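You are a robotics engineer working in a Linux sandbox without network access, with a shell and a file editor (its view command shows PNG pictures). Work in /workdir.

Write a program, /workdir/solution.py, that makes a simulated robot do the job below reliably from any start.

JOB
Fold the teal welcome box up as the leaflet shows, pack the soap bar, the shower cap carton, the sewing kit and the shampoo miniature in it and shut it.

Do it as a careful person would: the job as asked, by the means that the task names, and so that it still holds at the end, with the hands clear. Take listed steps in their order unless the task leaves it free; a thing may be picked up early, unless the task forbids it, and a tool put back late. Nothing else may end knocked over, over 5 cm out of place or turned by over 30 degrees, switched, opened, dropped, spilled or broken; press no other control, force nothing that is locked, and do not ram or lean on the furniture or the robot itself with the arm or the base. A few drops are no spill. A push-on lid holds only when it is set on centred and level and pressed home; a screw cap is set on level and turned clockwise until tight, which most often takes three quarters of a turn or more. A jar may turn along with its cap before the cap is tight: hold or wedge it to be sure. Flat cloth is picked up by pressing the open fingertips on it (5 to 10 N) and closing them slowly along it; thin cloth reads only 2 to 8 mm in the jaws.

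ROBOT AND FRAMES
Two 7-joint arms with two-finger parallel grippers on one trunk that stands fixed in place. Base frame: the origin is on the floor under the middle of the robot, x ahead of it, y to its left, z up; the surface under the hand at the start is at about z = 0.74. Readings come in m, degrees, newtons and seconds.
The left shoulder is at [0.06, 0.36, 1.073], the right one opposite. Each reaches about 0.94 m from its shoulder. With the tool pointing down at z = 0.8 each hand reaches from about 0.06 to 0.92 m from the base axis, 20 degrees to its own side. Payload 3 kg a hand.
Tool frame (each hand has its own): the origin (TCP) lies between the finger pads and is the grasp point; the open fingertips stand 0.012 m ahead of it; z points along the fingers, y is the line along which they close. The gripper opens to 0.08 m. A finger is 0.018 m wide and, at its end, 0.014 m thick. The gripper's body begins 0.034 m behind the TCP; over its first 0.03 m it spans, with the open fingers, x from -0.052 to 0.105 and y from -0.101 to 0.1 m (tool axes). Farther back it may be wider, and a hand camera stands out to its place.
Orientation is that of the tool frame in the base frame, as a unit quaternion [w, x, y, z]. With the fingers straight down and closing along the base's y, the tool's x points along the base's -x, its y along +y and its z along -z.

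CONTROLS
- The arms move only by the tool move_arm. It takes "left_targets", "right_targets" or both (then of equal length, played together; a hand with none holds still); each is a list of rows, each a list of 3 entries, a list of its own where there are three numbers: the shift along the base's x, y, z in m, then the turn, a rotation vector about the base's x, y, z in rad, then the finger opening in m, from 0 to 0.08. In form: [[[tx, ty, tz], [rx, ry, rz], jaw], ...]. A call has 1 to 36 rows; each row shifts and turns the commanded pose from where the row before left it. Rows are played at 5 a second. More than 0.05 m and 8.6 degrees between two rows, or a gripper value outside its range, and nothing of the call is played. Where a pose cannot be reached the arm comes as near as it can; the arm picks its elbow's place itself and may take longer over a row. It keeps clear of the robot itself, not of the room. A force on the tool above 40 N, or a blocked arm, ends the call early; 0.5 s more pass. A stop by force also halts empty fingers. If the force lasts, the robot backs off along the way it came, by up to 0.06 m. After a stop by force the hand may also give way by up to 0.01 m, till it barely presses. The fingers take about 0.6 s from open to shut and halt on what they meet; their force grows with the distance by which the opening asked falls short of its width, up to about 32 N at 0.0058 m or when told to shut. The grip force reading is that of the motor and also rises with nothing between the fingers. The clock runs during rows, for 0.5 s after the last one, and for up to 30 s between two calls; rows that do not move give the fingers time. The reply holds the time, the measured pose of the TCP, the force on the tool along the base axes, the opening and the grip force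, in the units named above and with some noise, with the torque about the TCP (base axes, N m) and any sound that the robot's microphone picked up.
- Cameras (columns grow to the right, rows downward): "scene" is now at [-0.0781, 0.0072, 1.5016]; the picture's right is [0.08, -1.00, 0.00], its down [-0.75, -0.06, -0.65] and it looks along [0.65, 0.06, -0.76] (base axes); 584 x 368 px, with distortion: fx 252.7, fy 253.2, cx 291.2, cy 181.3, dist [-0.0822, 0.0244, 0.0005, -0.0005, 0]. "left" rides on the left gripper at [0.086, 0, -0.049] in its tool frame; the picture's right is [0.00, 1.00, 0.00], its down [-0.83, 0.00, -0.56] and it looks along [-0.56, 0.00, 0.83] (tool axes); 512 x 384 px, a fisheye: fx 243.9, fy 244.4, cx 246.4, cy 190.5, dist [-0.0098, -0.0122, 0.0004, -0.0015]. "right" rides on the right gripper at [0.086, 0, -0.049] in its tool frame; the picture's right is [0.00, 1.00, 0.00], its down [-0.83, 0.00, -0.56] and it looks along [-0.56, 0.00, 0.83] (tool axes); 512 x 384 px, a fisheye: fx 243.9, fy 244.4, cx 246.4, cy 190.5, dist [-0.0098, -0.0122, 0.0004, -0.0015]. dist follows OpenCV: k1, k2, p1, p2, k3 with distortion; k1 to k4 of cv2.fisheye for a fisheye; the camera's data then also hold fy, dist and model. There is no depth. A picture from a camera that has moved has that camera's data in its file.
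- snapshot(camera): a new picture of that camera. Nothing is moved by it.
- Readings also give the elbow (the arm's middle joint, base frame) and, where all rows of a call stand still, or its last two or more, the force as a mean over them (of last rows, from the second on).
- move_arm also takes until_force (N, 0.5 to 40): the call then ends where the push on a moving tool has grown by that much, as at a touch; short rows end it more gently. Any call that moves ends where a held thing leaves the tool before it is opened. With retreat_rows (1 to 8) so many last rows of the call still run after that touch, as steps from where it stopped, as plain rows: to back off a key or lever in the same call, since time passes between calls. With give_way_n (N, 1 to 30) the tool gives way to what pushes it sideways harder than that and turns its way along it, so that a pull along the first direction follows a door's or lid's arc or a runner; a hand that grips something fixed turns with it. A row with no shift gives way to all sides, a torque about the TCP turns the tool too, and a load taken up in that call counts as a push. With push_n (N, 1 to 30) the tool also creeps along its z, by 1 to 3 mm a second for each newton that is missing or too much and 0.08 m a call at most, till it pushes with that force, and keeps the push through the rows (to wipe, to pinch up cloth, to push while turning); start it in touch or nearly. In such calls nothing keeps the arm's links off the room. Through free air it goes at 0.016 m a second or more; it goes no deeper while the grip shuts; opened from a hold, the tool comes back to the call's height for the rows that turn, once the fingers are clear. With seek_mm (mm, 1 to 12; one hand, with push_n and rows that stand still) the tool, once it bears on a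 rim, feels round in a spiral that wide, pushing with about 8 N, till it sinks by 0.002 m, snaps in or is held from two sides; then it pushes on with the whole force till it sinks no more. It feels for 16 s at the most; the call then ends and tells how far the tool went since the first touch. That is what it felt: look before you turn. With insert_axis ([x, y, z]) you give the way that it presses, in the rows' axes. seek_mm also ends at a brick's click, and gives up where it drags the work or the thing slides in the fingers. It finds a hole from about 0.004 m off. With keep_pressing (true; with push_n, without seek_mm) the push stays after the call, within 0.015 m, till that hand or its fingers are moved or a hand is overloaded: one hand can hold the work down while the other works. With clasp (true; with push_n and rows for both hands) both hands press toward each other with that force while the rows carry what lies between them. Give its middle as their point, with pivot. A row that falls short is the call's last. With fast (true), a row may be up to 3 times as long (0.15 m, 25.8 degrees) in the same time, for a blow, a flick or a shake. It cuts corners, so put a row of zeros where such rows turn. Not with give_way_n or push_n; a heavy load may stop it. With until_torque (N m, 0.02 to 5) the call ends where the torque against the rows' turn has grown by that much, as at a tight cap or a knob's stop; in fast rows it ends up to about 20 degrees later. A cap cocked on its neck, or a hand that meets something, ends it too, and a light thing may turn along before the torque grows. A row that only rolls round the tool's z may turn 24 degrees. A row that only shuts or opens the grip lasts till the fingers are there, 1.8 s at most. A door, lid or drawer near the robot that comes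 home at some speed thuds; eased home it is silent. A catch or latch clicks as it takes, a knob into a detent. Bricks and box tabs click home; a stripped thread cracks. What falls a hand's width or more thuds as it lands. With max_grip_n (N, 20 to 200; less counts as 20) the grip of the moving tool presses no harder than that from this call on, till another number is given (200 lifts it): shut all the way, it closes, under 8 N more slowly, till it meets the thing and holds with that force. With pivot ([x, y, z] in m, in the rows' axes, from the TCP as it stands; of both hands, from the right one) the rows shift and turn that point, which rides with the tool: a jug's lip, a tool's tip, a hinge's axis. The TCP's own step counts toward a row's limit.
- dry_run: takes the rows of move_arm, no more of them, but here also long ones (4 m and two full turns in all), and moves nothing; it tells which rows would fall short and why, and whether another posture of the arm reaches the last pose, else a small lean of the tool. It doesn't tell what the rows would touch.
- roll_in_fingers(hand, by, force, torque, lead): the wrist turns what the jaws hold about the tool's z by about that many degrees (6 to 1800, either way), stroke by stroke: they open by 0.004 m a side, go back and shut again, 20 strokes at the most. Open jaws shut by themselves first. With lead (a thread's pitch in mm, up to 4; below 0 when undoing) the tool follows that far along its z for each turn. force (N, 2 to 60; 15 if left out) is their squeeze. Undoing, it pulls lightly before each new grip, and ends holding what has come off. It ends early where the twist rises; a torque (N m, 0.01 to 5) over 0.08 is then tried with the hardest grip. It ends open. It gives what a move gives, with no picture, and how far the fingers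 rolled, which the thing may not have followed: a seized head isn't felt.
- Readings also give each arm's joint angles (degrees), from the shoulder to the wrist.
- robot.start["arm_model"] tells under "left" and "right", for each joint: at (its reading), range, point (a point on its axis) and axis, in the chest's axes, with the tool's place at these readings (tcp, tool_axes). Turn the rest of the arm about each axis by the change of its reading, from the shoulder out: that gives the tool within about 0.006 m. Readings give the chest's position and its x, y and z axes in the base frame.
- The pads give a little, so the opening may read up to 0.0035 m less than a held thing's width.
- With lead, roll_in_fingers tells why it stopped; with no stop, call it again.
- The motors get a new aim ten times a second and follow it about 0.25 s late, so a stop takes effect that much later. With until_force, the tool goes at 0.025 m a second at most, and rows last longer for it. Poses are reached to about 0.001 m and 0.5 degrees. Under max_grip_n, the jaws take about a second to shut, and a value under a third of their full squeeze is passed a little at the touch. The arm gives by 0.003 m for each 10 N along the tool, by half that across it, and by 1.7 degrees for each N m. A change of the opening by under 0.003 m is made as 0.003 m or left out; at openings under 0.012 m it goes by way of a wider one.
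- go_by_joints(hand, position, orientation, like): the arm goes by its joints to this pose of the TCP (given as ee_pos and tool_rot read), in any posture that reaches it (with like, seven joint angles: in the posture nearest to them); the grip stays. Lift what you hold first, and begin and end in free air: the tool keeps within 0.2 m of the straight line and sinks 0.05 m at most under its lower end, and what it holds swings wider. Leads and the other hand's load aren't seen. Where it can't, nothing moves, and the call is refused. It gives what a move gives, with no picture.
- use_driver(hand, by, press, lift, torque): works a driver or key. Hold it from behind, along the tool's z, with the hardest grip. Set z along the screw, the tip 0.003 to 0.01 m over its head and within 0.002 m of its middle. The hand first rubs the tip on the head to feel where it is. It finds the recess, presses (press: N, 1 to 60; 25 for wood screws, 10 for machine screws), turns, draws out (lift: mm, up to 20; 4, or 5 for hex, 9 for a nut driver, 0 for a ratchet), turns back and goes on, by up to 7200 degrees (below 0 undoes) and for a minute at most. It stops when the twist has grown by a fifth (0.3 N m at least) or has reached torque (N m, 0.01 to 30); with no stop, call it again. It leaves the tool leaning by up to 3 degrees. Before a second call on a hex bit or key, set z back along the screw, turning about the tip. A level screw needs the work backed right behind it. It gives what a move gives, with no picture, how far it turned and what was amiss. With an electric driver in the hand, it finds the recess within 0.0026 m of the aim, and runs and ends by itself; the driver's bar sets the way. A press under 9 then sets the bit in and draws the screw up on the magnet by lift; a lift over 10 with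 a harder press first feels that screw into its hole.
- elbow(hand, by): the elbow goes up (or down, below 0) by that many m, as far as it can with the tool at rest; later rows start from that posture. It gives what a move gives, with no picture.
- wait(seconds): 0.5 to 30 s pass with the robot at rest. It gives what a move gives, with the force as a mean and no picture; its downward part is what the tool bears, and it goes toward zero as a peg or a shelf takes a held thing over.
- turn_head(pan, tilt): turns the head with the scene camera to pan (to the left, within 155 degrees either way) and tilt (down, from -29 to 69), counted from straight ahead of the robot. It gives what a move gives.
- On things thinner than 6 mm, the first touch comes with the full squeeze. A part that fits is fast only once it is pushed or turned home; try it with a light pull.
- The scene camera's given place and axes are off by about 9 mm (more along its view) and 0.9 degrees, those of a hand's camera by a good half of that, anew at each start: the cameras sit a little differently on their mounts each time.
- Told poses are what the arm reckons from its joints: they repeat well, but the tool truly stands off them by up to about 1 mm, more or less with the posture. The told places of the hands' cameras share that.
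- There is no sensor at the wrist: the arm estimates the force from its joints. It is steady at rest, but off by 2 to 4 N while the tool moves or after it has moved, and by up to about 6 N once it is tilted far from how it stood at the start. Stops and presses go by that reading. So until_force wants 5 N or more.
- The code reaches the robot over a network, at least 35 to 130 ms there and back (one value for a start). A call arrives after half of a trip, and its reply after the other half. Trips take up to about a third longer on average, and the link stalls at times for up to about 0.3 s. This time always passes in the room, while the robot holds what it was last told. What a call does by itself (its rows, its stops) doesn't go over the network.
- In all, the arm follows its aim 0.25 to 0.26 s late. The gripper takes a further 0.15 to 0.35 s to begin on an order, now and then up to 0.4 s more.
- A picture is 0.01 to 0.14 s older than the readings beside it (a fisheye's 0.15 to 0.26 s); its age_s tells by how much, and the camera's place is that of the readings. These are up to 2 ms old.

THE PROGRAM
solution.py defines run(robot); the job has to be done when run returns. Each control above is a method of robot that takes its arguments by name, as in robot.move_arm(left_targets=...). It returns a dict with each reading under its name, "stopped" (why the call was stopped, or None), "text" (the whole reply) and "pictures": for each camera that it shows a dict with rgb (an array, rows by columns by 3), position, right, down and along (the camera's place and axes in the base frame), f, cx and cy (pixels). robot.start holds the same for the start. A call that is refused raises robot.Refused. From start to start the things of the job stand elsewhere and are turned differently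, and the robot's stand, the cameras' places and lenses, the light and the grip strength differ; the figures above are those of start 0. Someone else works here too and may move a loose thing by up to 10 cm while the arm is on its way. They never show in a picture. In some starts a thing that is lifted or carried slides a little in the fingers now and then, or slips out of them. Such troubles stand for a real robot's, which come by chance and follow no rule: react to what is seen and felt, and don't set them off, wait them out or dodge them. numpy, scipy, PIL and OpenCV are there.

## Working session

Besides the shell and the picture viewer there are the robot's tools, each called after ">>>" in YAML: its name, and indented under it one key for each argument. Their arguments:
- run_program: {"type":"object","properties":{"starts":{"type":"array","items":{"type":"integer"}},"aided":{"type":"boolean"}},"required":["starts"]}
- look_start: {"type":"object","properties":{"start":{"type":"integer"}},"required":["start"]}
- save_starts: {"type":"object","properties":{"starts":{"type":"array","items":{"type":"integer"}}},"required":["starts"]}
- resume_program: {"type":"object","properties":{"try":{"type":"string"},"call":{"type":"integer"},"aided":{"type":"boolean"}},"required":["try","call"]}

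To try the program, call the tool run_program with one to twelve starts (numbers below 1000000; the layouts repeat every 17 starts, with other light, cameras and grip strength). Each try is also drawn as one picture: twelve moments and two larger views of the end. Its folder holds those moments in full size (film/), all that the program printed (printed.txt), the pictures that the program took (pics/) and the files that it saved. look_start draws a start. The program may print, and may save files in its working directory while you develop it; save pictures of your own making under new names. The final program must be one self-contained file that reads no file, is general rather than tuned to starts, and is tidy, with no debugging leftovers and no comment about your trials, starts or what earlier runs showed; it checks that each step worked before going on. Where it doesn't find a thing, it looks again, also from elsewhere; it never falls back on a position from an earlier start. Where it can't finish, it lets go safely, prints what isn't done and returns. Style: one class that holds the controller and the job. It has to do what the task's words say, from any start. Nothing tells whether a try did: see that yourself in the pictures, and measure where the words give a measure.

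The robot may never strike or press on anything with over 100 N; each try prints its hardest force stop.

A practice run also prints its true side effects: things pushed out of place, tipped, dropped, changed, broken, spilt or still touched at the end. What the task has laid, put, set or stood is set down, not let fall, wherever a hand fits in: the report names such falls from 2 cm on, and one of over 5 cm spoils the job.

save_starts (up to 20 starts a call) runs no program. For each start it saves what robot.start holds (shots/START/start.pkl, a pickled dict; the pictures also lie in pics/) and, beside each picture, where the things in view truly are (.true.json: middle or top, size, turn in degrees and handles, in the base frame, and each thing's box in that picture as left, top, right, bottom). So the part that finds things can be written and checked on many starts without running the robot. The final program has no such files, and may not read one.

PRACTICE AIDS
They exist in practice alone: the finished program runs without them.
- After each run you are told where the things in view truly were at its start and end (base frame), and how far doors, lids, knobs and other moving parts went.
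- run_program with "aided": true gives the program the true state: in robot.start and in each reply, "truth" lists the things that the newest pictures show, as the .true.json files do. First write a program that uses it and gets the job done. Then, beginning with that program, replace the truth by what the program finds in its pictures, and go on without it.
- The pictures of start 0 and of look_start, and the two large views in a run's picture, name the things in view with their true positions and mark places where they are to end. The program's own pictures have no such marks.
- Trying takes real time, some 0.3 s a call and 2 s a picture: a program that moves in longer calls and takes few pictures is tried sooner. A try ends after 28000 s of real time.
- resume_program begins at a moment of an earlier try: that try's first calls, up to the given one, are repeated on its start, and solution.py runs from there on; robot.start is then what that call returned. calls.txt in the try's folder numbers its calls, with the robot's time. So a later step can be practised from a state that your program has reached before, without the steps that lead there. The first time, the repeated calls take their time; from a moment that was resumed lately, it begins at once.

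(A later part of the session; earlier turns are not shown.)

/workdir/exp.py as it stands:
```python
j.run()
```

```bash
cd /workdir && cat /tmp/ed.py; cat summ.sh; cat use.sh; cat dev.py | head -120; grep -l "out of reach" runs/08*/log.txt | head -20
```

```text
s=open('/workdir/final.py').read()
def rep(a,b):
    global s
    assert s.count(a)==1,(s.count(a),a)
    s=s.replace(a,b)
def between(a,b,new):
    global s
    i=s.index(a); k=s.index(b,i); s=s[:i]+new+s[k:]
def save(): open('/workdir/final.py','w').write(s)
#!/bin/bash
# summ.sh 084 : troubles, stops and postures in a batch
for d in runs/$1_start*; do echo "== ${d##*_} $(tail -1 $d/log.txt)"; grep -E "^The |Trouble|Not done|Error|posture|refused| NO |NONE|<<<|   ! " $d/log.txt | grep -vE "held thing left|heard: click|folded, packed|slipped off the pad" | sed -E 's/the force on the tool passed its limit at //; s/\(the readings.*//; s/  +/ /g' | cut -c1-150; done
#!/bin/bash
# use.sh dev|final : makes solution.py from final.py
cd /workdir
if [ "$1" = dev ]; then sed '$d' final.py > solution.py; printf "    import sys\n    sys.path.insert(0, '/workdir')\n    import dev\n    dev.main(Job, robot)\n" >> solution.py; else cp final.py solution.py; fi
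"""Logging subclass: vision drives, the truth (when there) is only compared; with FIX it overrides gross errors."""
import sys, numpy as np, traceback, pickle, time, builtins, os, cv2
from lib import rz
np.set_printoptions(precision=1, suppress=True, linewidth=160)
FIX=False
AB={'left side':'LS','right side':'RS','left front ear':'lfe','right front ear':'rfe','left back ear':'lbe','right back ear':'rbe','front wall':'FW','wall top':'WT','inner wall':'IW','back wall':'BW','lid':'LID','left lid wing':'lw','right lid wing':'rw','lid flap':'FLAP'}
PIV={'right side':(96.5,0),'left side':(-96.5,0),'back wall':(0,59.1),'front wall':(0,-59.2),'':(0,0)}
def named(truth): return {t['name'].replace('teal welcome box','').strip():t for t in truth}
def wrap(a): return (a+180)%360-180
def pose_of(T):
    A=[];P=[]
    for n,q in PIV.items():
        if n in T: A.append(q); P.append(np.array(T[n].get('pivot',T[n]['centre'])[:2])*1000)
    if len(A)<2 and '' not in T: return None
    A=np.array(A);P=np.array(P); yaw=T['']['yaw'] if '' in T else 0
    if len(A)>2 or '' not in T:
        a=A-A.mean(0); p=P-P.mean(0); yaw=np.degrees(np.arctan2((a[:,0]*p[:,1]-a[:,1]*p[:,0]).sum(),(a*p).sum()))
    return np.r_[(P-A@rz(yaw)[:2,:2].T).mean(0),yaw]
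def slim(pic): return {k:(cv2.imencode('.png',v)[1] if k=='rgb' else v) for k,v in pic.items() if k not in('colour','valid','teal','dye')}
def make(Job):
    class Dev(Job):
        def note(s):
            for l in s.last['text'].split('\n'):
                if l and not l.startswith(('time_s','left_','right_','chest','head','left joints','right joints','stops so')) and 'changed by as much' not in l: print('   !',s.n(),l[:100])
        def let_go(s):
            t=sys.exc_info()[1]; print('   ',repr(t)[:60],[(f.name,f.lineno) for f in traceback.extract_tb(t.__traceback__)[1:]]); Job.let_go(s)
        def play(s,*a,**k): r=Job.play(s,*a,**k); s.note(); return r
        def posture(s,*a): s.lastq=Job.posture(s,*a); return s.lastq
        def hover(s,h,*poses):
            Job.hover(s,h,*poses); q,room=s.lastq; got=np.array(s.last[h+'_joint angles'])
            if room<7 or abs(got-q).max()>25: print('   posture',s.n(),[f.name for f in traceback.extract_stack()[-5:-1] if f.name not in('travel','<module>','w')],h,q.round(),'room %.0f'%room,got.round())
        def adjust(s,*a): r=Job.adjust(s,*a); s.nfound=r[2]; s.mis=[]; return r
        def misfit(s,*a): r=Job.misfit(s,*a); s.mis.append(r); return r
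        def n(s): return '#%d'%(s.robot._c[0])
        def picture(s,cam):
            pic=Job.picture(s,cam); pic['T']=named(s.robot.reply.get('truth',[])); return pic
        def keep(s,kind,pics,**k):
            with open('looks.pkl','ab') as f: pickle.dump(dict(kind=kind,n=s.n(),pics=[slim(p) for p in pics],mount=dict(s.mount),white=dict(s.white),**k),f)
            s.kept+=1
        def chart(s,pic,pose): s.keep('chart',[pic],pose=pose,box=s.box); Job.chart(s,pic,pose)
        def fit(s,h,pics,pose,names=()):
            if pose is None: return False
            T={}
            for p in pics: T.update(p['T'])
            if T and len(pics)>1 and (pose_of(T) is None or any(n not in T for n in names)): T={**named(s.robot.snapshot(camera='scene')['truth']),**T}
            s.keep('fit',pics,h=h,pose=pose.copy(),angle=dict(s.angle),names=names,T=T)
            ok=Job.fit(s,h,pics,pose,names); b=pose_of(T); e=np.zeros(3) if b is None else s.box-b; e[2]=wrap(e[2])
            err={n:s.angle[n]-T[n]['now'] for n in AB if n in T}
            bad=abs(e).max()>3 or any(abs(err.get(n,0))>5 for n in names)
            print(s.n(),'L%d'%(s.kept-1),h[0],len(pics),'ok' if ok else 'NO','%d %d/%d'%(s.nfound,*(100*np.mean(s.mis,0))),'%.0f,%.0f,%.0f'%tuple(s.box),e if b is not None else '',
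                  ' '.join('%s=%.0f/%s'%(AB[n],s.angle[n],'%.0f'%T[n]['now'] if n in T else '?') for n in AB if n in names or abs(err.get(n,0))>7),' '.join(getattr(s,'trace',[])),'<<<' if bad and ok else ''); s.trace=[]
            s.shown.update({AB[n]:T[n]['now'] for n in names if n in T})
            if FIX and ok and bad and b is not None: s.box=b; s.angle.update({n:T[n]['now'] for n in AB if n in T})
            return ok
        def spot(s,h,pic,name,near):
            if getattr(s,'lastpic',None) is pic: return Job.spot(s,h,pic,name,near)
            s.lastpic=pic; s.keep('item',[pic],h=h,name=name,near=near,box=s.box.copy()); x=Job.spot(s,h,pic,name,near); t=pic['T'].get(name); out=''
            if x is not None: out='%s local %s'%(x.round(),s.local(np.r_[x[:2],0])[:2].round())
            if t is not None:
                c=np.array(t['centre'])*1000
                out+=' truth %s'%c if x is None else ' err %s %.0f z%.0f tilt %s'%(rz(-t['yaw'])[:2,:2]@(x[:2]-c[:2]),wrap(2*(x[2]-t['yaw']))/2,x[3]-(c[2]-8.5-s.table),t.get('tilt'))
            print(s.n(),'L%d'%(s.kept-1),name[:7],'NONE' if x is None else '',out); return x
        def log(s,tag,h=None):
            if tag.startswith('=='): return print(tag,s.n())
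            B=rz(s.box[2]); out=''
            for k in ([h] if h else ('left','right')):
                out+=' %s %s F%s w%.1f g%.0f'%(k[0].upper(),s.local(s.pos(k)+s.ori(k)@[0,0,11.7]),np.int32(np.round(B.T@s.force(k))),s.width(k),s.squeeze(k))
            ch={}
            if 'truth' in s.robot.start and tag.startswith('T') or 'truth' in s.robot.start and tag in ('up','pinch 120','pinch 142','low','shut','over','tucked','lid','pressed'):
                T=named(s.robot.snapshot(camera='scene').get('truth',[])); ch={a:T[n]['now'] for n,a in AB.items() if n in T and abs(T[n]['now']-s.shown.get(a,0))>1.4}; s.shown.update(ch)
            if not tag.startswith('lift'): print(s.n(),tag+out,'|',' '.join('%s=%.0f'%c for c in ch.items()))
    def logged(name,callers,hand):
        f=getattr(Job,name)
        def w(s,*a,**k):
            c=sys._getframe(1).f_code.co_name
            if not callers: s.log('== '+name)
            r=f(s,*a,**k)
            if c in callers: s.log(('T' if callers[c] else '')+'%s.%s:%d'%(c[:5],name[:3],sys._getframe(1).f_lineno),hand or a[0])
            return r
        setattr(Dev,name,w)
    for n in 'survey raise_sides fold_ears roll_front raise_lid_rim pack shut put_back'.split(): logged(n,{},None)
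    logged('pinch',dict(straddle=1,lock_front=1,catch_front=1),'left')
    logged('grip',dict(lock_front=1,carry=0,swing_lid=0,set_down=0,slide=0),None)
    logged('follow',dict(swing_lid=1,raise_front=1,catch_front=1),None)
    logged('hold',dict(swing_lid=1,shut=1,press_lid=1),None)
    logged('shift',dict(press_lid=1),None)
    f0=Job.follow
    def fol(s,*a,**k):
        f0(s,*a,**k); s.tr.append((s.local(s.pos('left')+s.ori('left')@[0,0,11.7]),rz(s.box[2]).T@s.force('left')))
    def held(s,track):
        s.tr=[]; keep=Dev.follow; Dev.follow=fol
        try: Job.follow_held(s,track)
        finally:
            Dev.follow=keep; print('   held Fy',' '.join('%.0f'%f[1] for p,f in s.tr),'| Fz',' '.join('%.0f'%f[2] for p,f in s.tr),'| y',' '.join('%.1f'%(p[1]-s.tr[0][0][1]) for p,f in s.tr)); s.log('Theld')
    Dev.follow_held=held
    return Dev
class Count:
    def __init__(s,r): s._r=r; s._c=[0]; s.start=r.start; s.Refused=r.Refused
    def __getattr__(s,k):
        f=getattr(s._r,k)
        def g(**kw):
            s._c[0]+=1
            try: s.reply=f(**kw)
            except s.Refused as e: print('   refused #%d'%s._c[0],k,str(e)[:110]); raise
            return s.reply
        return g
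def main(Job,robot):
    f=open('log.txt','w'); p=builtins.print
    def pr(*a,**k): p(*a,**k,file=f); f.flush()
    builtins.print=pr
    j=make(Job)(Count(robot)); j.shown={}; j.kept=0; t0=time.time()
    try: exec(open('/workdir/exp.py').read(),dict(j=j,np=np,**{k:v for k,v in Job.__init__.__globals__.items() if k not in('np',)}))
    except Exception as e: print(repr(e),[(f.name,f.lineno) for f in traceback.extract_tb(e.__traceback__)[1:]])
    print('end',j.n(),j.last['time_s'],'real %.0f'%(time.time()-t0)); builtins.print=p
def restore(j):
    """Takes up the state of the run whose calls.txt has this start's time; returns its name and call."""
    import glob,data
    t='%.1f s'%j.last['time_s']; hits=[]
    for d in sorted(glob.glob('/workdir/runs/0[89]*')+glob.glob('/workdir/runs/1*')):
        if not os.path.exists(d+'/looks.pkl') or not os.path.exists(d+'/calls.txt'): continue
runs/080_start45/log.txt
runs/082_start51/log.txt
runs/082_start53/log.txt
runs/082_start54/log.txt
runs/082_start56/log.txt
runs/082_start59/log.txt
runs/083_start75/log.txt
runs/083_start76/log.txt
runs/086_start113/log.txt
runs/086_start99/log.txt
runs/088_start126/log.txt
runs/088_start129/log.txt
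```

```bash
cd /workdir && ls runs | tail -30
```

```text
086_start113
086_start115
086_start116
086_start97
086_start99
087_start117
087_start118
087_start119
087_start120
087_start121
087_start122
087_start123
087_start124
087_start125
087_start126
087_start127
087_start128
088_start120
088_start124
088_start126
088_start129
088_start130
088_start131
088_start132
088_start133
088_start134
088_start135
088_start136
088_start141
089_start126
```

```bash
cd /workdir && for d in 086_start113 086_start99 088_start126 088_start129; do echo == $d; grep -n -B22 -A14 "out of reach" runs/$d/log.txt | cut -c1-170 | head -60; done
```

```text
== 086_start113
29-#418 Traise.fol:867 L [ -0.7 -48.5  59.4] F[ 1 -6  4] w12.9 g0 | RS=88 lfe=90 rfe=90 FW=91 WT=46 IW=11 BW=3
30-#420 Traise.fol:868 L [ -1.2 -40.3  46.2] F[ 2 -4  5] w12.9 g0 | LS=87 lfe=97 rfe=97 WT=78 BW=-0
31-#422 Tstrad.pin:889 L [ -0.5 -50.7  46.5] F[2 0 4] w42.8 g1 | lfe=89 rfe=89 FW=83 WT=84 IW=9
32-#424 Tstrad.pin:889 L [ -0.5 -50.7  41. ] F[1 0 4] w45.9 g0 | FW=85 WT=87
33-#426 Tstrad.pin:889 L [ -0.8 -46.2  35.2] F[1 0 5] w41.1 g1 | FW=87 WT=94
34-#428 Tstrad.pin:889 L [ -0.8 -44.7  29.3] F[ 2 -3  9] w37.1 g0 | RS=90 lfe=90 WT=99 IW=15
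35-#435 Tstrad.pin:889 L [ -0.8 -44.6  23.4] F[ 2 -1  8] w33.7 g1 | LS=91 FW=89 IW=29
36-#437 Tstrad.pin:889 L [ -0.6 -44.2  16.7] F[1 1 6] w33.7 g2 | IW=39
37-#439 Tlock_.pin:910 L [ -0.4 -44.5  11.9] F[ 1 -1  7] w30.3 g2 | IW=47
38-#441 Tlock_.pin:910 L [ -0.5 -46.9   4.7] F[2 0 3] w28.6 g2 | IW=53
39-   ! #442 stopped in row 4 (left hand): the held thing left the tool; the commanded pose is now the measured o
40-#444 Tlock_.pin:910 L [ -0.5 -49.1   4.9] F[ 2 -1  0] w24.1 g2 | WT=82 IW=76
41-#446 Tlock_.pin:910 L [  0.1 -50.3   5.2] F[ 2 -1  0] w19.0 g3 | IW=85
42-#448 Tlock_.pin:910 L [  0.  -52.7   4.8] F[ 1 -1  2] w16.7 g4 | WT=76 IW=93
43-#450 Tlock_.pin:910 L [  0.1 -55.    4.8] F[1 0 2] w13.3 g9 | WT=71 IW=103
44-#452 Tlock_.pin:910 L [ -0.4 -56.5   4.5] F[ 1 -1  1] w9.2 g38 | IW=110
45-#454 Tlock_.gri:916 L [ -0.4 -56.5   4.5] F[ 2 -1  1] w15.6 g2 | WT=74 IW=97
46-#457 Tlock_.gri:918 L [ -0.3 -56.   12.6] F[1 1 1] w9.2 g19 | WT=72 IW=108
47-#459 Tlock_.pin:921 L [ -0.1 -56.2   6.7] F[1 1 1] w9.2 g19 | 
48-#461 Tlock_.pin:921 L [ -0.2 -55.1   6.5] F[1 2 3] w9.5 g19 | FW=90 WT=74 IW=106
49-#463 Tlock_.pin:921 L [ -0.4 -54.8   8.1] F[1 2 6] w9.9 g21 | WT=77 IW=104 BW=2
50-#465 Tlock_.pin:921 L [ -0.7 -54.6   8.1] F[ 2 -2  9] w11.2 g22 | 
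51:   ! #466 left hand out of reach, approached as far as the arm can: row 1 (row 1: the arm can't take that pose
52-#467 Tlock_.gri:916 L [ -0.7 -54.2   9.7] F[ 2 -2  0] w17.0 g0 | IW=102 BW=-0
53-#470 Tlock_.gri:918 L [  0.1 -56.7   7.1] F[ 1 -1  0] w9.5 g24 | WT=79
54-#472 Tlock_.pin:921 L [  0.  -55.9   7.2] F[ 1 -3 11] w9.5 g24 | 
55-   ! #473 heard: click, click
56-#474 Tlock_.pin:921 L [ -0.3 -55.6   6.7] F[ 2 -6 13] w9.5 g19 | 
57-#477 Tlock_.gri:923 L [  0.8 -57.3   4.9] F[2 0 0] w79.9 g0 | IW=99
58-== raise_lid_rim #477
59-#483 L19 r 2 ok 523 7/0 533,-198,201 [ 0.1 -1.  -0. ] WT=90/80 IW=90/99  
60-#513 L20 r 2 ok 414 13/0 531,-198,200 [-0. -0. -0.] WT=90/80 IW=90/99 lw=15/?  
61-#541 L21 r 2 ok 439 16/0 528,-199,200 [-0.3 -0.3  0.1] WT=90/80 IW=90/99 lw=98/?  
62-   ! #550 stopped in row 2 (right hand): the force on the tool passed its limit at 40 N (the readings are from
63-The right lid wing: the right hand was stopped.
64-#558 L22 r 2 ok 510 14/0 530,-199,201 [ 1.2 -0.3 -0.3] FW=81/89 WT=90/80 IW=90/99 rw=0/?  
65-#588 L23 r 2 ok 489 14/0 533,-197,201 [ 1.2 -0.6 -0.3] FW=80/89 WT=90/80 IW=90/99 rw=14/?  
== 086_start99
31-#457 Tstrad.pin:889 L [  0.8 -51.2  47. ] F[-1  0  2] w42.6 g0 | lfe=89 rfe=89 FW=80 WT=87 IW=9
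32-#459 Tstrad.pin:889 L [  0.9 -50.9  41.9] F[-2  0  2] w45.8 g1 | FW=83
33-#461 Tstrad.pin:889 L [  0.8 -46.7  35.1] F[0 1 3] w39.9 g1 | lfe=91 FW=85 WT=95
34-#463 Tstrad.pin:889 L [  0.7 -44.7  29.4] F[0 1 6] w37.2 g0 | RS=91 rfe=93 FW=88 WT=97 IW=17
35-#470 Tstrad.pin:889 L [  0.3 -44.6  24. ] F[ 0 -3  8] w33.6 g1 | lfe=90 WT=99 IW=28
36-#472 Tstrad.pin:889 L [  0.2 -44.6  17.2] F[-1  0  4] w33.4 g1 | FW=90 IW=38
37-#474 Tlock_.pin:910 L [  0.3 -45.9   8.5] F[0 0 0] w31.5 g2 | rfe=90 FW=88 WT=93 IW=54
38-   ! #475 stopped in row 4 (left hand): the held thing left the tool; the commanded pose is now the measured o
39-#477 Tlock_.pin:910 L [  0.1 -46.9   5.5] F[ 0 -1  2] w27.3 g2 | WT=96 IW=57
40-   ! #478 stopped in row 3 (left hand): the held thing left the tool; the commanded pose is now the measured o
41-#480 Tlock_.pin:910 L [ -0.1 -48.6   4.1] F[-2  0 -1] w24.4 g2 | WT=85 IW=74
42-#482 Tlock_.pin:910 L [ -0.  -51.    4.2] F[-2  0 -2] w19.3 g6 | WT=82 IW=84
43-#484 Tlock_.pin:910 L [ -0.1 -53.    4.6] F[-3  0 -1] w17.0 g7 | WT=77 IW=92
44-   ! #485 stopped in row 4 (left hand): the held thing left the tool; the commanded pose is now the measured o
45-#487 Tlock_.pin:910 L [  0.3 -54.6   5.1] F[-1 -1 -2] w12.4 g0 | FW=89 WT=71 IW=106
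46-#489 Tlock_.pin:910 L [ -0.3 -55.7   5.2] F[-2  0 -2] w9.2 g33 | IW=110
47-#491 Tlock_.gri:916 L [ -0.3 -55.6   5.2] F[-2  0 -2] w16.6 g3 | WT=74 IW=96
48-#494 Tlock_.gri:918 L [  0.1 -55.7  13.2] F[-1  0 -1] w9.2 g21 | WT=72 IW=108
49-#496 Tlock_.pin:921 L [  0.1 -55.7   6.9] F[-1  0 -2] w9.2 g22 | 
50-#498 Tlock_.pin:921 L [ -0.2 -55.4   6.9] F[-1  2  0] w9.2 g22 | WT=75 IW=106
51-#500 Tlock_.pin:921 L [ -0.4 -54.7   8. ] F[-2  0  2] w10.1 g21 | WT=78 IW=102 BW=2
52-#502 Tlock_.pin:921 L [ -0.4 -54.3   8.2] F[-2 -4  6] w11.3 g21 | 
53:   ! #503 left hand out of reach, approached as far as the arm can: row 1 (row 1: the arm can't take that pose
54-#504 Tlock_.gri:916 L [ -0.5 -53.   10.2] F[-3  0 -1] w17.0 g0 | BW=-0
55-#507 Tlock_.gri:918 L [  0.6 -58.2   7.2] F[ 0 -1 -2] w9.5 g22 | 
56-#509 Tlock_.pin:921 L [  0.2 -56.6   7.1] F[ 2 -5 10] w9.5 g21 | 
57-   ! #510 heard: click, click
58-#511 Tlock_.pin:921 L [  0.1 -56.8   6.8] F[ 3 -4 10] w9.7 g22 | 
59-#514 Tlock_.gri:923 L [  0.  -58.1   5. ] F[ 1 -1 -2] w80.0 g0 | IW=99
60-== raise_lid_rim #514
61-#520 L19 r 2 ok 546 7/0 533,-190,199 [ 1.1  1.  -0.3] WT=90/80 IW=90/99  
62-The left lid wing: the edge slipped off the pad.
63-#548 L20 r 2 ok 502 14/0 527,-191,199 [ 0.4  0.9 -0.2] WT=90/80 IW=90/99 lw=10/?  
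64-#577 L21 r 2 ok 425 16/0 526,-191,199 [ 1.   0.8 -0.2] WT=90/80 IW=90/99 lw=99/?  
65-#607 L22 r 2 ok 472 15/0 529,-192,199 [ 2.1 -0.4 -0.7] WT=90/80 IW=90/99 rw=14/?  
66-#635 L23 r 2 ok 515 18/0 534,-190,198 [ 3.4 -0.3 -0.6] WT=90/80 IW=90/99 rw=96/?  <<<
67-The lid flap: the edge slipped off the pad.
== 088_start126
35-#387 Tstrad.pin:889 L [ -0.5 -51.7  40.3] F[-2  0  5] w46.0 g0 | FW=84 WT=84
36-#389 Tstrad.pin:889 L [ -0.6 -47.7  33.8] F[0 0 5] w40.0 g1 | LS=89 FW=86 WT=92
37-#391 Tstrad.pin:889 L [ -1.  -45.2  28.6] F[ 1 -1  6] w37.0 g0 | lfe=90 WT=98 IW=18
38-#398 Tstrad.pin:889 L [ -0.9 -45.5  22.3] F[-1 -2  8] w33.5 g1 | LS=90 IW=32
39-#400 Tstrad.pin:889 L [ -0.6 -46.1  15.6] F[-1 -1  7] w33.8 g3 | FW=88 IW=41
40-   ! #401 stopped in row 4 (left hand): the held thing left the tool; the commanded pose is now the measured o
41-#403 Tlock_.pin:910 L [  0.  -45.3   8.5] F[-2  1  4] w30.7 g4 | IW=49
42-   ! #404 stopped in row 3 (left hand): the held thing left the tool; the commanded pose is now the measured o
43-#406 Tlock_.pin:910 L [  0.3 -46.4   5.7] F[-1 -1  5] w27.5 g3 | IW=55
44-   ! #407 stopped in row 3 (left hand): the held thing left the tool; the commanded pose is now the measured o
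45-#409 Tlock_.pin:910 L [  0.1 -48.4   4.9] F[ 0 -1  5] w23.5 g8 | WT=94 IW=65
46-#411 Tlock_.pin:910 L [  0.3 -50.5   5.3] F[0 1 3] w21.0 g8 | WT=86 IW=77
47-   ! #412 stopped in row 4 (left hand): the held thing left the tool; the commanded pose is now the measured o
48-#414 Tlock_.pin:910 L [  0.4 -53.    4.2] F[0 1 2] w16.0 g0 | FW=90 WT=70 IW=108
49-#416 Tlock_.pin:910 L [ -0.2 -54.4   4. ] F[0 0 1] w12.0 g0 | 
50-#418 Tlock_.pin:910 L [ -0.7 -55.3   5.2] F[0 0 1] w9.2 g38 | IW=110
51-#420 Tlock_.gri:916 L [ -0.6 -55.3   5.2] F[0 0 0] w16.0 g2 | WT=74 IW=97
52-#423 Tlock_.gri:918 L [ -0.2 -55.8  12.6] F[ 1 -1  0] w9.2 g19 | WT=72 IW=108
53-#425 Tlock_.pin:921 L [ -0.  -55.9   6.6] F[ 0 -1  1] w9.2 g19 | 
54-#427 Tlock_.pin:921 L [ -0.5 -55.4   6.7] F[ 0 -2  4] w9.5 g19 | WT=75 IW=105
55-#429 Tlock_.pin:921 L [ -0.1 -54.2   7.3] F[0 0 5] w10.3 g23 | WT=78 IW=102
56-#431 Tlock_.pin:921 L [ -0.5 -53.6   7.7] F[ 1 -1  8] w11.2 g22 | BW=2
57:   ! #432 left hand out of reach, approached as far as the arm can: row 1 (row 1: the arm can't take that pose
58-#433 Tlock_.gri:916 L [ -0.3 -51.9  10.5] F[ 0 -1  0] w17.3 g0 | IW=100 BW=-0
59-#436 Tlock_.gri:918 L [ -0.1 -59.4   6.8] F[ 0 -1 -2] w9.5 g24 | WT=80
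60-#438 Tlock_.pin:921 L [ -0.3 -58.7   6.8] F[ 0 -5  9] w9.5 g24 | 
61-   ! #439 heard: click, click
62-#440 Tlock_.pin:921 L [ -0.7 -57.7   6.4] F[ 3 -5 12] w9.5 g19 | 
63-#443 Tlock_.gri:923 L [ -0.1 -59.1   4.8] F[-1 -2 -1] w80.0 g0 | 
64-== raise_lid_rim #443
65-#451 L18 r 2 ok 600 5/0 552,-204,201 [ 1.4 -0.  -0.4] WT=90/80 IW=90/99  
66-The left lid wing: the edge slipped off the pad.
67-#476 L19 r 2 ok 461 3/0 546,-205,200 [ 0.2 -0.2 -0.2] WT=90/80 lw=5/5  
68-#505 L20 r 2 ok 452 3/0 541,-206,200 [ 0.7 -0.2 -0.4] WT=90/80 lw=19/19  
69-#533 L21 r 2 ok 489 6/0 535,-208,200 [-0.  -0.2 -0.2] WT=90/80 IW=90/99 lw=99/98  
70-#562 L22 r 2 ok 538 10/0 540,-208,200 [ 1.3 -0.4 -0.2] WT=90/80 rw=13/13  
71-#589 L23 r 2 ok 600 14/0 544,-207,200 [ 2.9 -0.3 -0.5] WT=90/80 rw=97/97  
== 088_start129
26-#406 Traise.fol:867 L [ -0.5 -48.2  59. ] F[ 0 -3  1] w13.0 g0 | lfe=90 rfe=90 FW=91 WT=45 IW=11 BW=2
27-#408 Traise.fol:868 L [ -0.7 -41.   45.5] F[-2 -4  4] w13.1 g0 | lfe=99 rfe=99 WT=78 IW=9 BW=-0
28-#410 Tstrad.pin:889 L [ -0.1 -51.3  46. ] F[1 1 2] w42.3 g1 | lfe=89 rfe=89 FW=81 WT=86
29-#412 Tstrad.pin:889 L [ -0.1 -51.   40.6] F[0 1 0] w45.4 g1 | FW=83 WT=88
30-#414 Tstrad.pin:889 L [ -0.3 -47.3  35. ] F[-1 -3  4] w39.3 g0 | LS=90 WT=95 IW=11
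31-#416 Tstrad.pin:889 L [ -0.1 -44.7  28.9] F[-1 -1  4] w36.1 g0 | lfe=91 rfe=91 FW=86 IW=23
32-#423 Tstrad.pin:889 L [ -0.9 -44.8  22.6] F[-1 -3  4] w33.5 g1 | WT=93 IW=38
33-#425 Tstrad.pin:889 L [ -0.8 -44.9  16.2] F[ 1 -3  4] w33.9 g2 | IW=48
34-#427 Tlock_.pin:910 L [ -0.8 -45.5   9.2] F[ 0 -1  0] w30.7 g3 | FW=88 IW=56
35-#429 Tlock_.pin:910 L [ -0.4 -47.4   4.4] F[-1 -1  0] w28.3 g2 | rfe=90 WT=97
36-   ! #430 stopped in row 4 (left hand): the held thing left the tool; the commanded pose is now the measured o
37-#432 Tlock_.pin:910 L [ -0.7 -48.6   4. ] F[ 0  0 -3] w23.8 g5 | WT=95 IW=64
38-#434 Tlock_.pin:910 L [  0.1 -51.3   4.1] F[-2 -3 -4] w21.6 g11 | WT=88 IW=74
39-#436 Tlock_.pin:910 L [ -0.7 -52.9   4.6] F[ 1  0 -2] w17.5 g9 | WT=79 IW=89
40-#438 Tlock_.pin:910 L [ -0.2 -54.7   4.4] F[ 1  0 -2] w12.7 g5 | WT=70 IW=104
41-#440 Tlock_.pin:910 L [ -0.3 -56.1   4.6] F[ 1  0 -1] w9.1 g39 | FW=90 IW=111
42-#442 Tlock_.gri:916 L [ -0.4 -56.2   4.5] F[ 1  0 -2] w15.3 g2 | WT=73 IW=98
43-#445 Tlock_.gri:918 L [ -0.6 -56.3  12.7] F[ 1 -2 -4] w9.4 g18 | IW=108
44-#447 Tlock_.pin:921 L [ -0.4 -56.3   6.9] F[ 2 -1 -4] w9.4 g18 | 
45-#449 Tlock_.pin:921 L [ -0.2 -55.8   6.8] F[ 0 -1  0] w9.4 g18 | IW=106 BW=2
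46-#451 Tlock_.pin:921 L [ -0.5 -54.6   7.4] F[ 0 -2  1] w10.1 g22 | WT=77 IW=103
47-#453 Tlock_.pin:921 L [ -0.6 -54.4   8. ] F[ 0 -5  5] w11.1 g21 | 
48:   ! #454 left hand out of reach, approached as far as the arm can: row 1 (row 1: the arm can't take that pose
49-#455 Tlock_.gri:916 L [ -0.7 -53.6   9.9] F[ 1 -1 -4] w17.0 g0 | BW=-0
50-#458 Tlock_.gri:918 L [  0.3 -57.9   7.3] F[ 0 -1 -4] w9.4 g23 | 
51-#460 Tlock_.pin:921 L [ -0.1 -56.6   6.9] F[ 1 -4  8] w9.4 g22 | 
52-   ! #461 heard: click, click
53-#462 Tlock_.pin:921 L [ -0.1 -55.8   6.6] F[ 0 -6 10] w9.6 g23 | WT=79 IW=101
54-#465 Tlock_.gri:923 L [  0.1 -57.3   4.9] F[ 0 -1 -3] w80.0 g0 | IW=100
55-== raise_lid_rim #465
56-#473 L18 r 2 ok 604 5/0 531,-195,201 [-0.2 -0.4  0.4] WT=90/79 IW=90/100  
57-#502 L19 r 2 ok 466 7/0 528,-196,200 [-1.2 -0.5  0.2] WT=90/79 IW=90/100 lw=13/14  
58-#529 L20 r 2 ok 487 12/0 527,-197,200 [-1.5 -1.2  0.5] WT=90/79 IW=90/100 lw=97/97  
59-#558 L21 r 2 ok 530 10/0 531,-193,200 [ 0.6  0.5 -0.1] WT=90/79 IW=90/100 rw=14/14  
60-#585 L22 r 2 ok 562 16/0 535,-193,200 [ 0.8  0.2 -0. ] WT=90/79 IW=90/100 rw=98/98  
61-#614 L23 r 2 ok 598 3/0 532,-189,200 [-0.6 -0.6  0. ] WT=90/79 IW=90/100 FLAP=15/14  
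62-#641 L24 r 2 ok 570 6/0 532,-183,199 [-0.8  2.  -0.3] WT=90/79 IW=90/100 FLAP=50/53  
```

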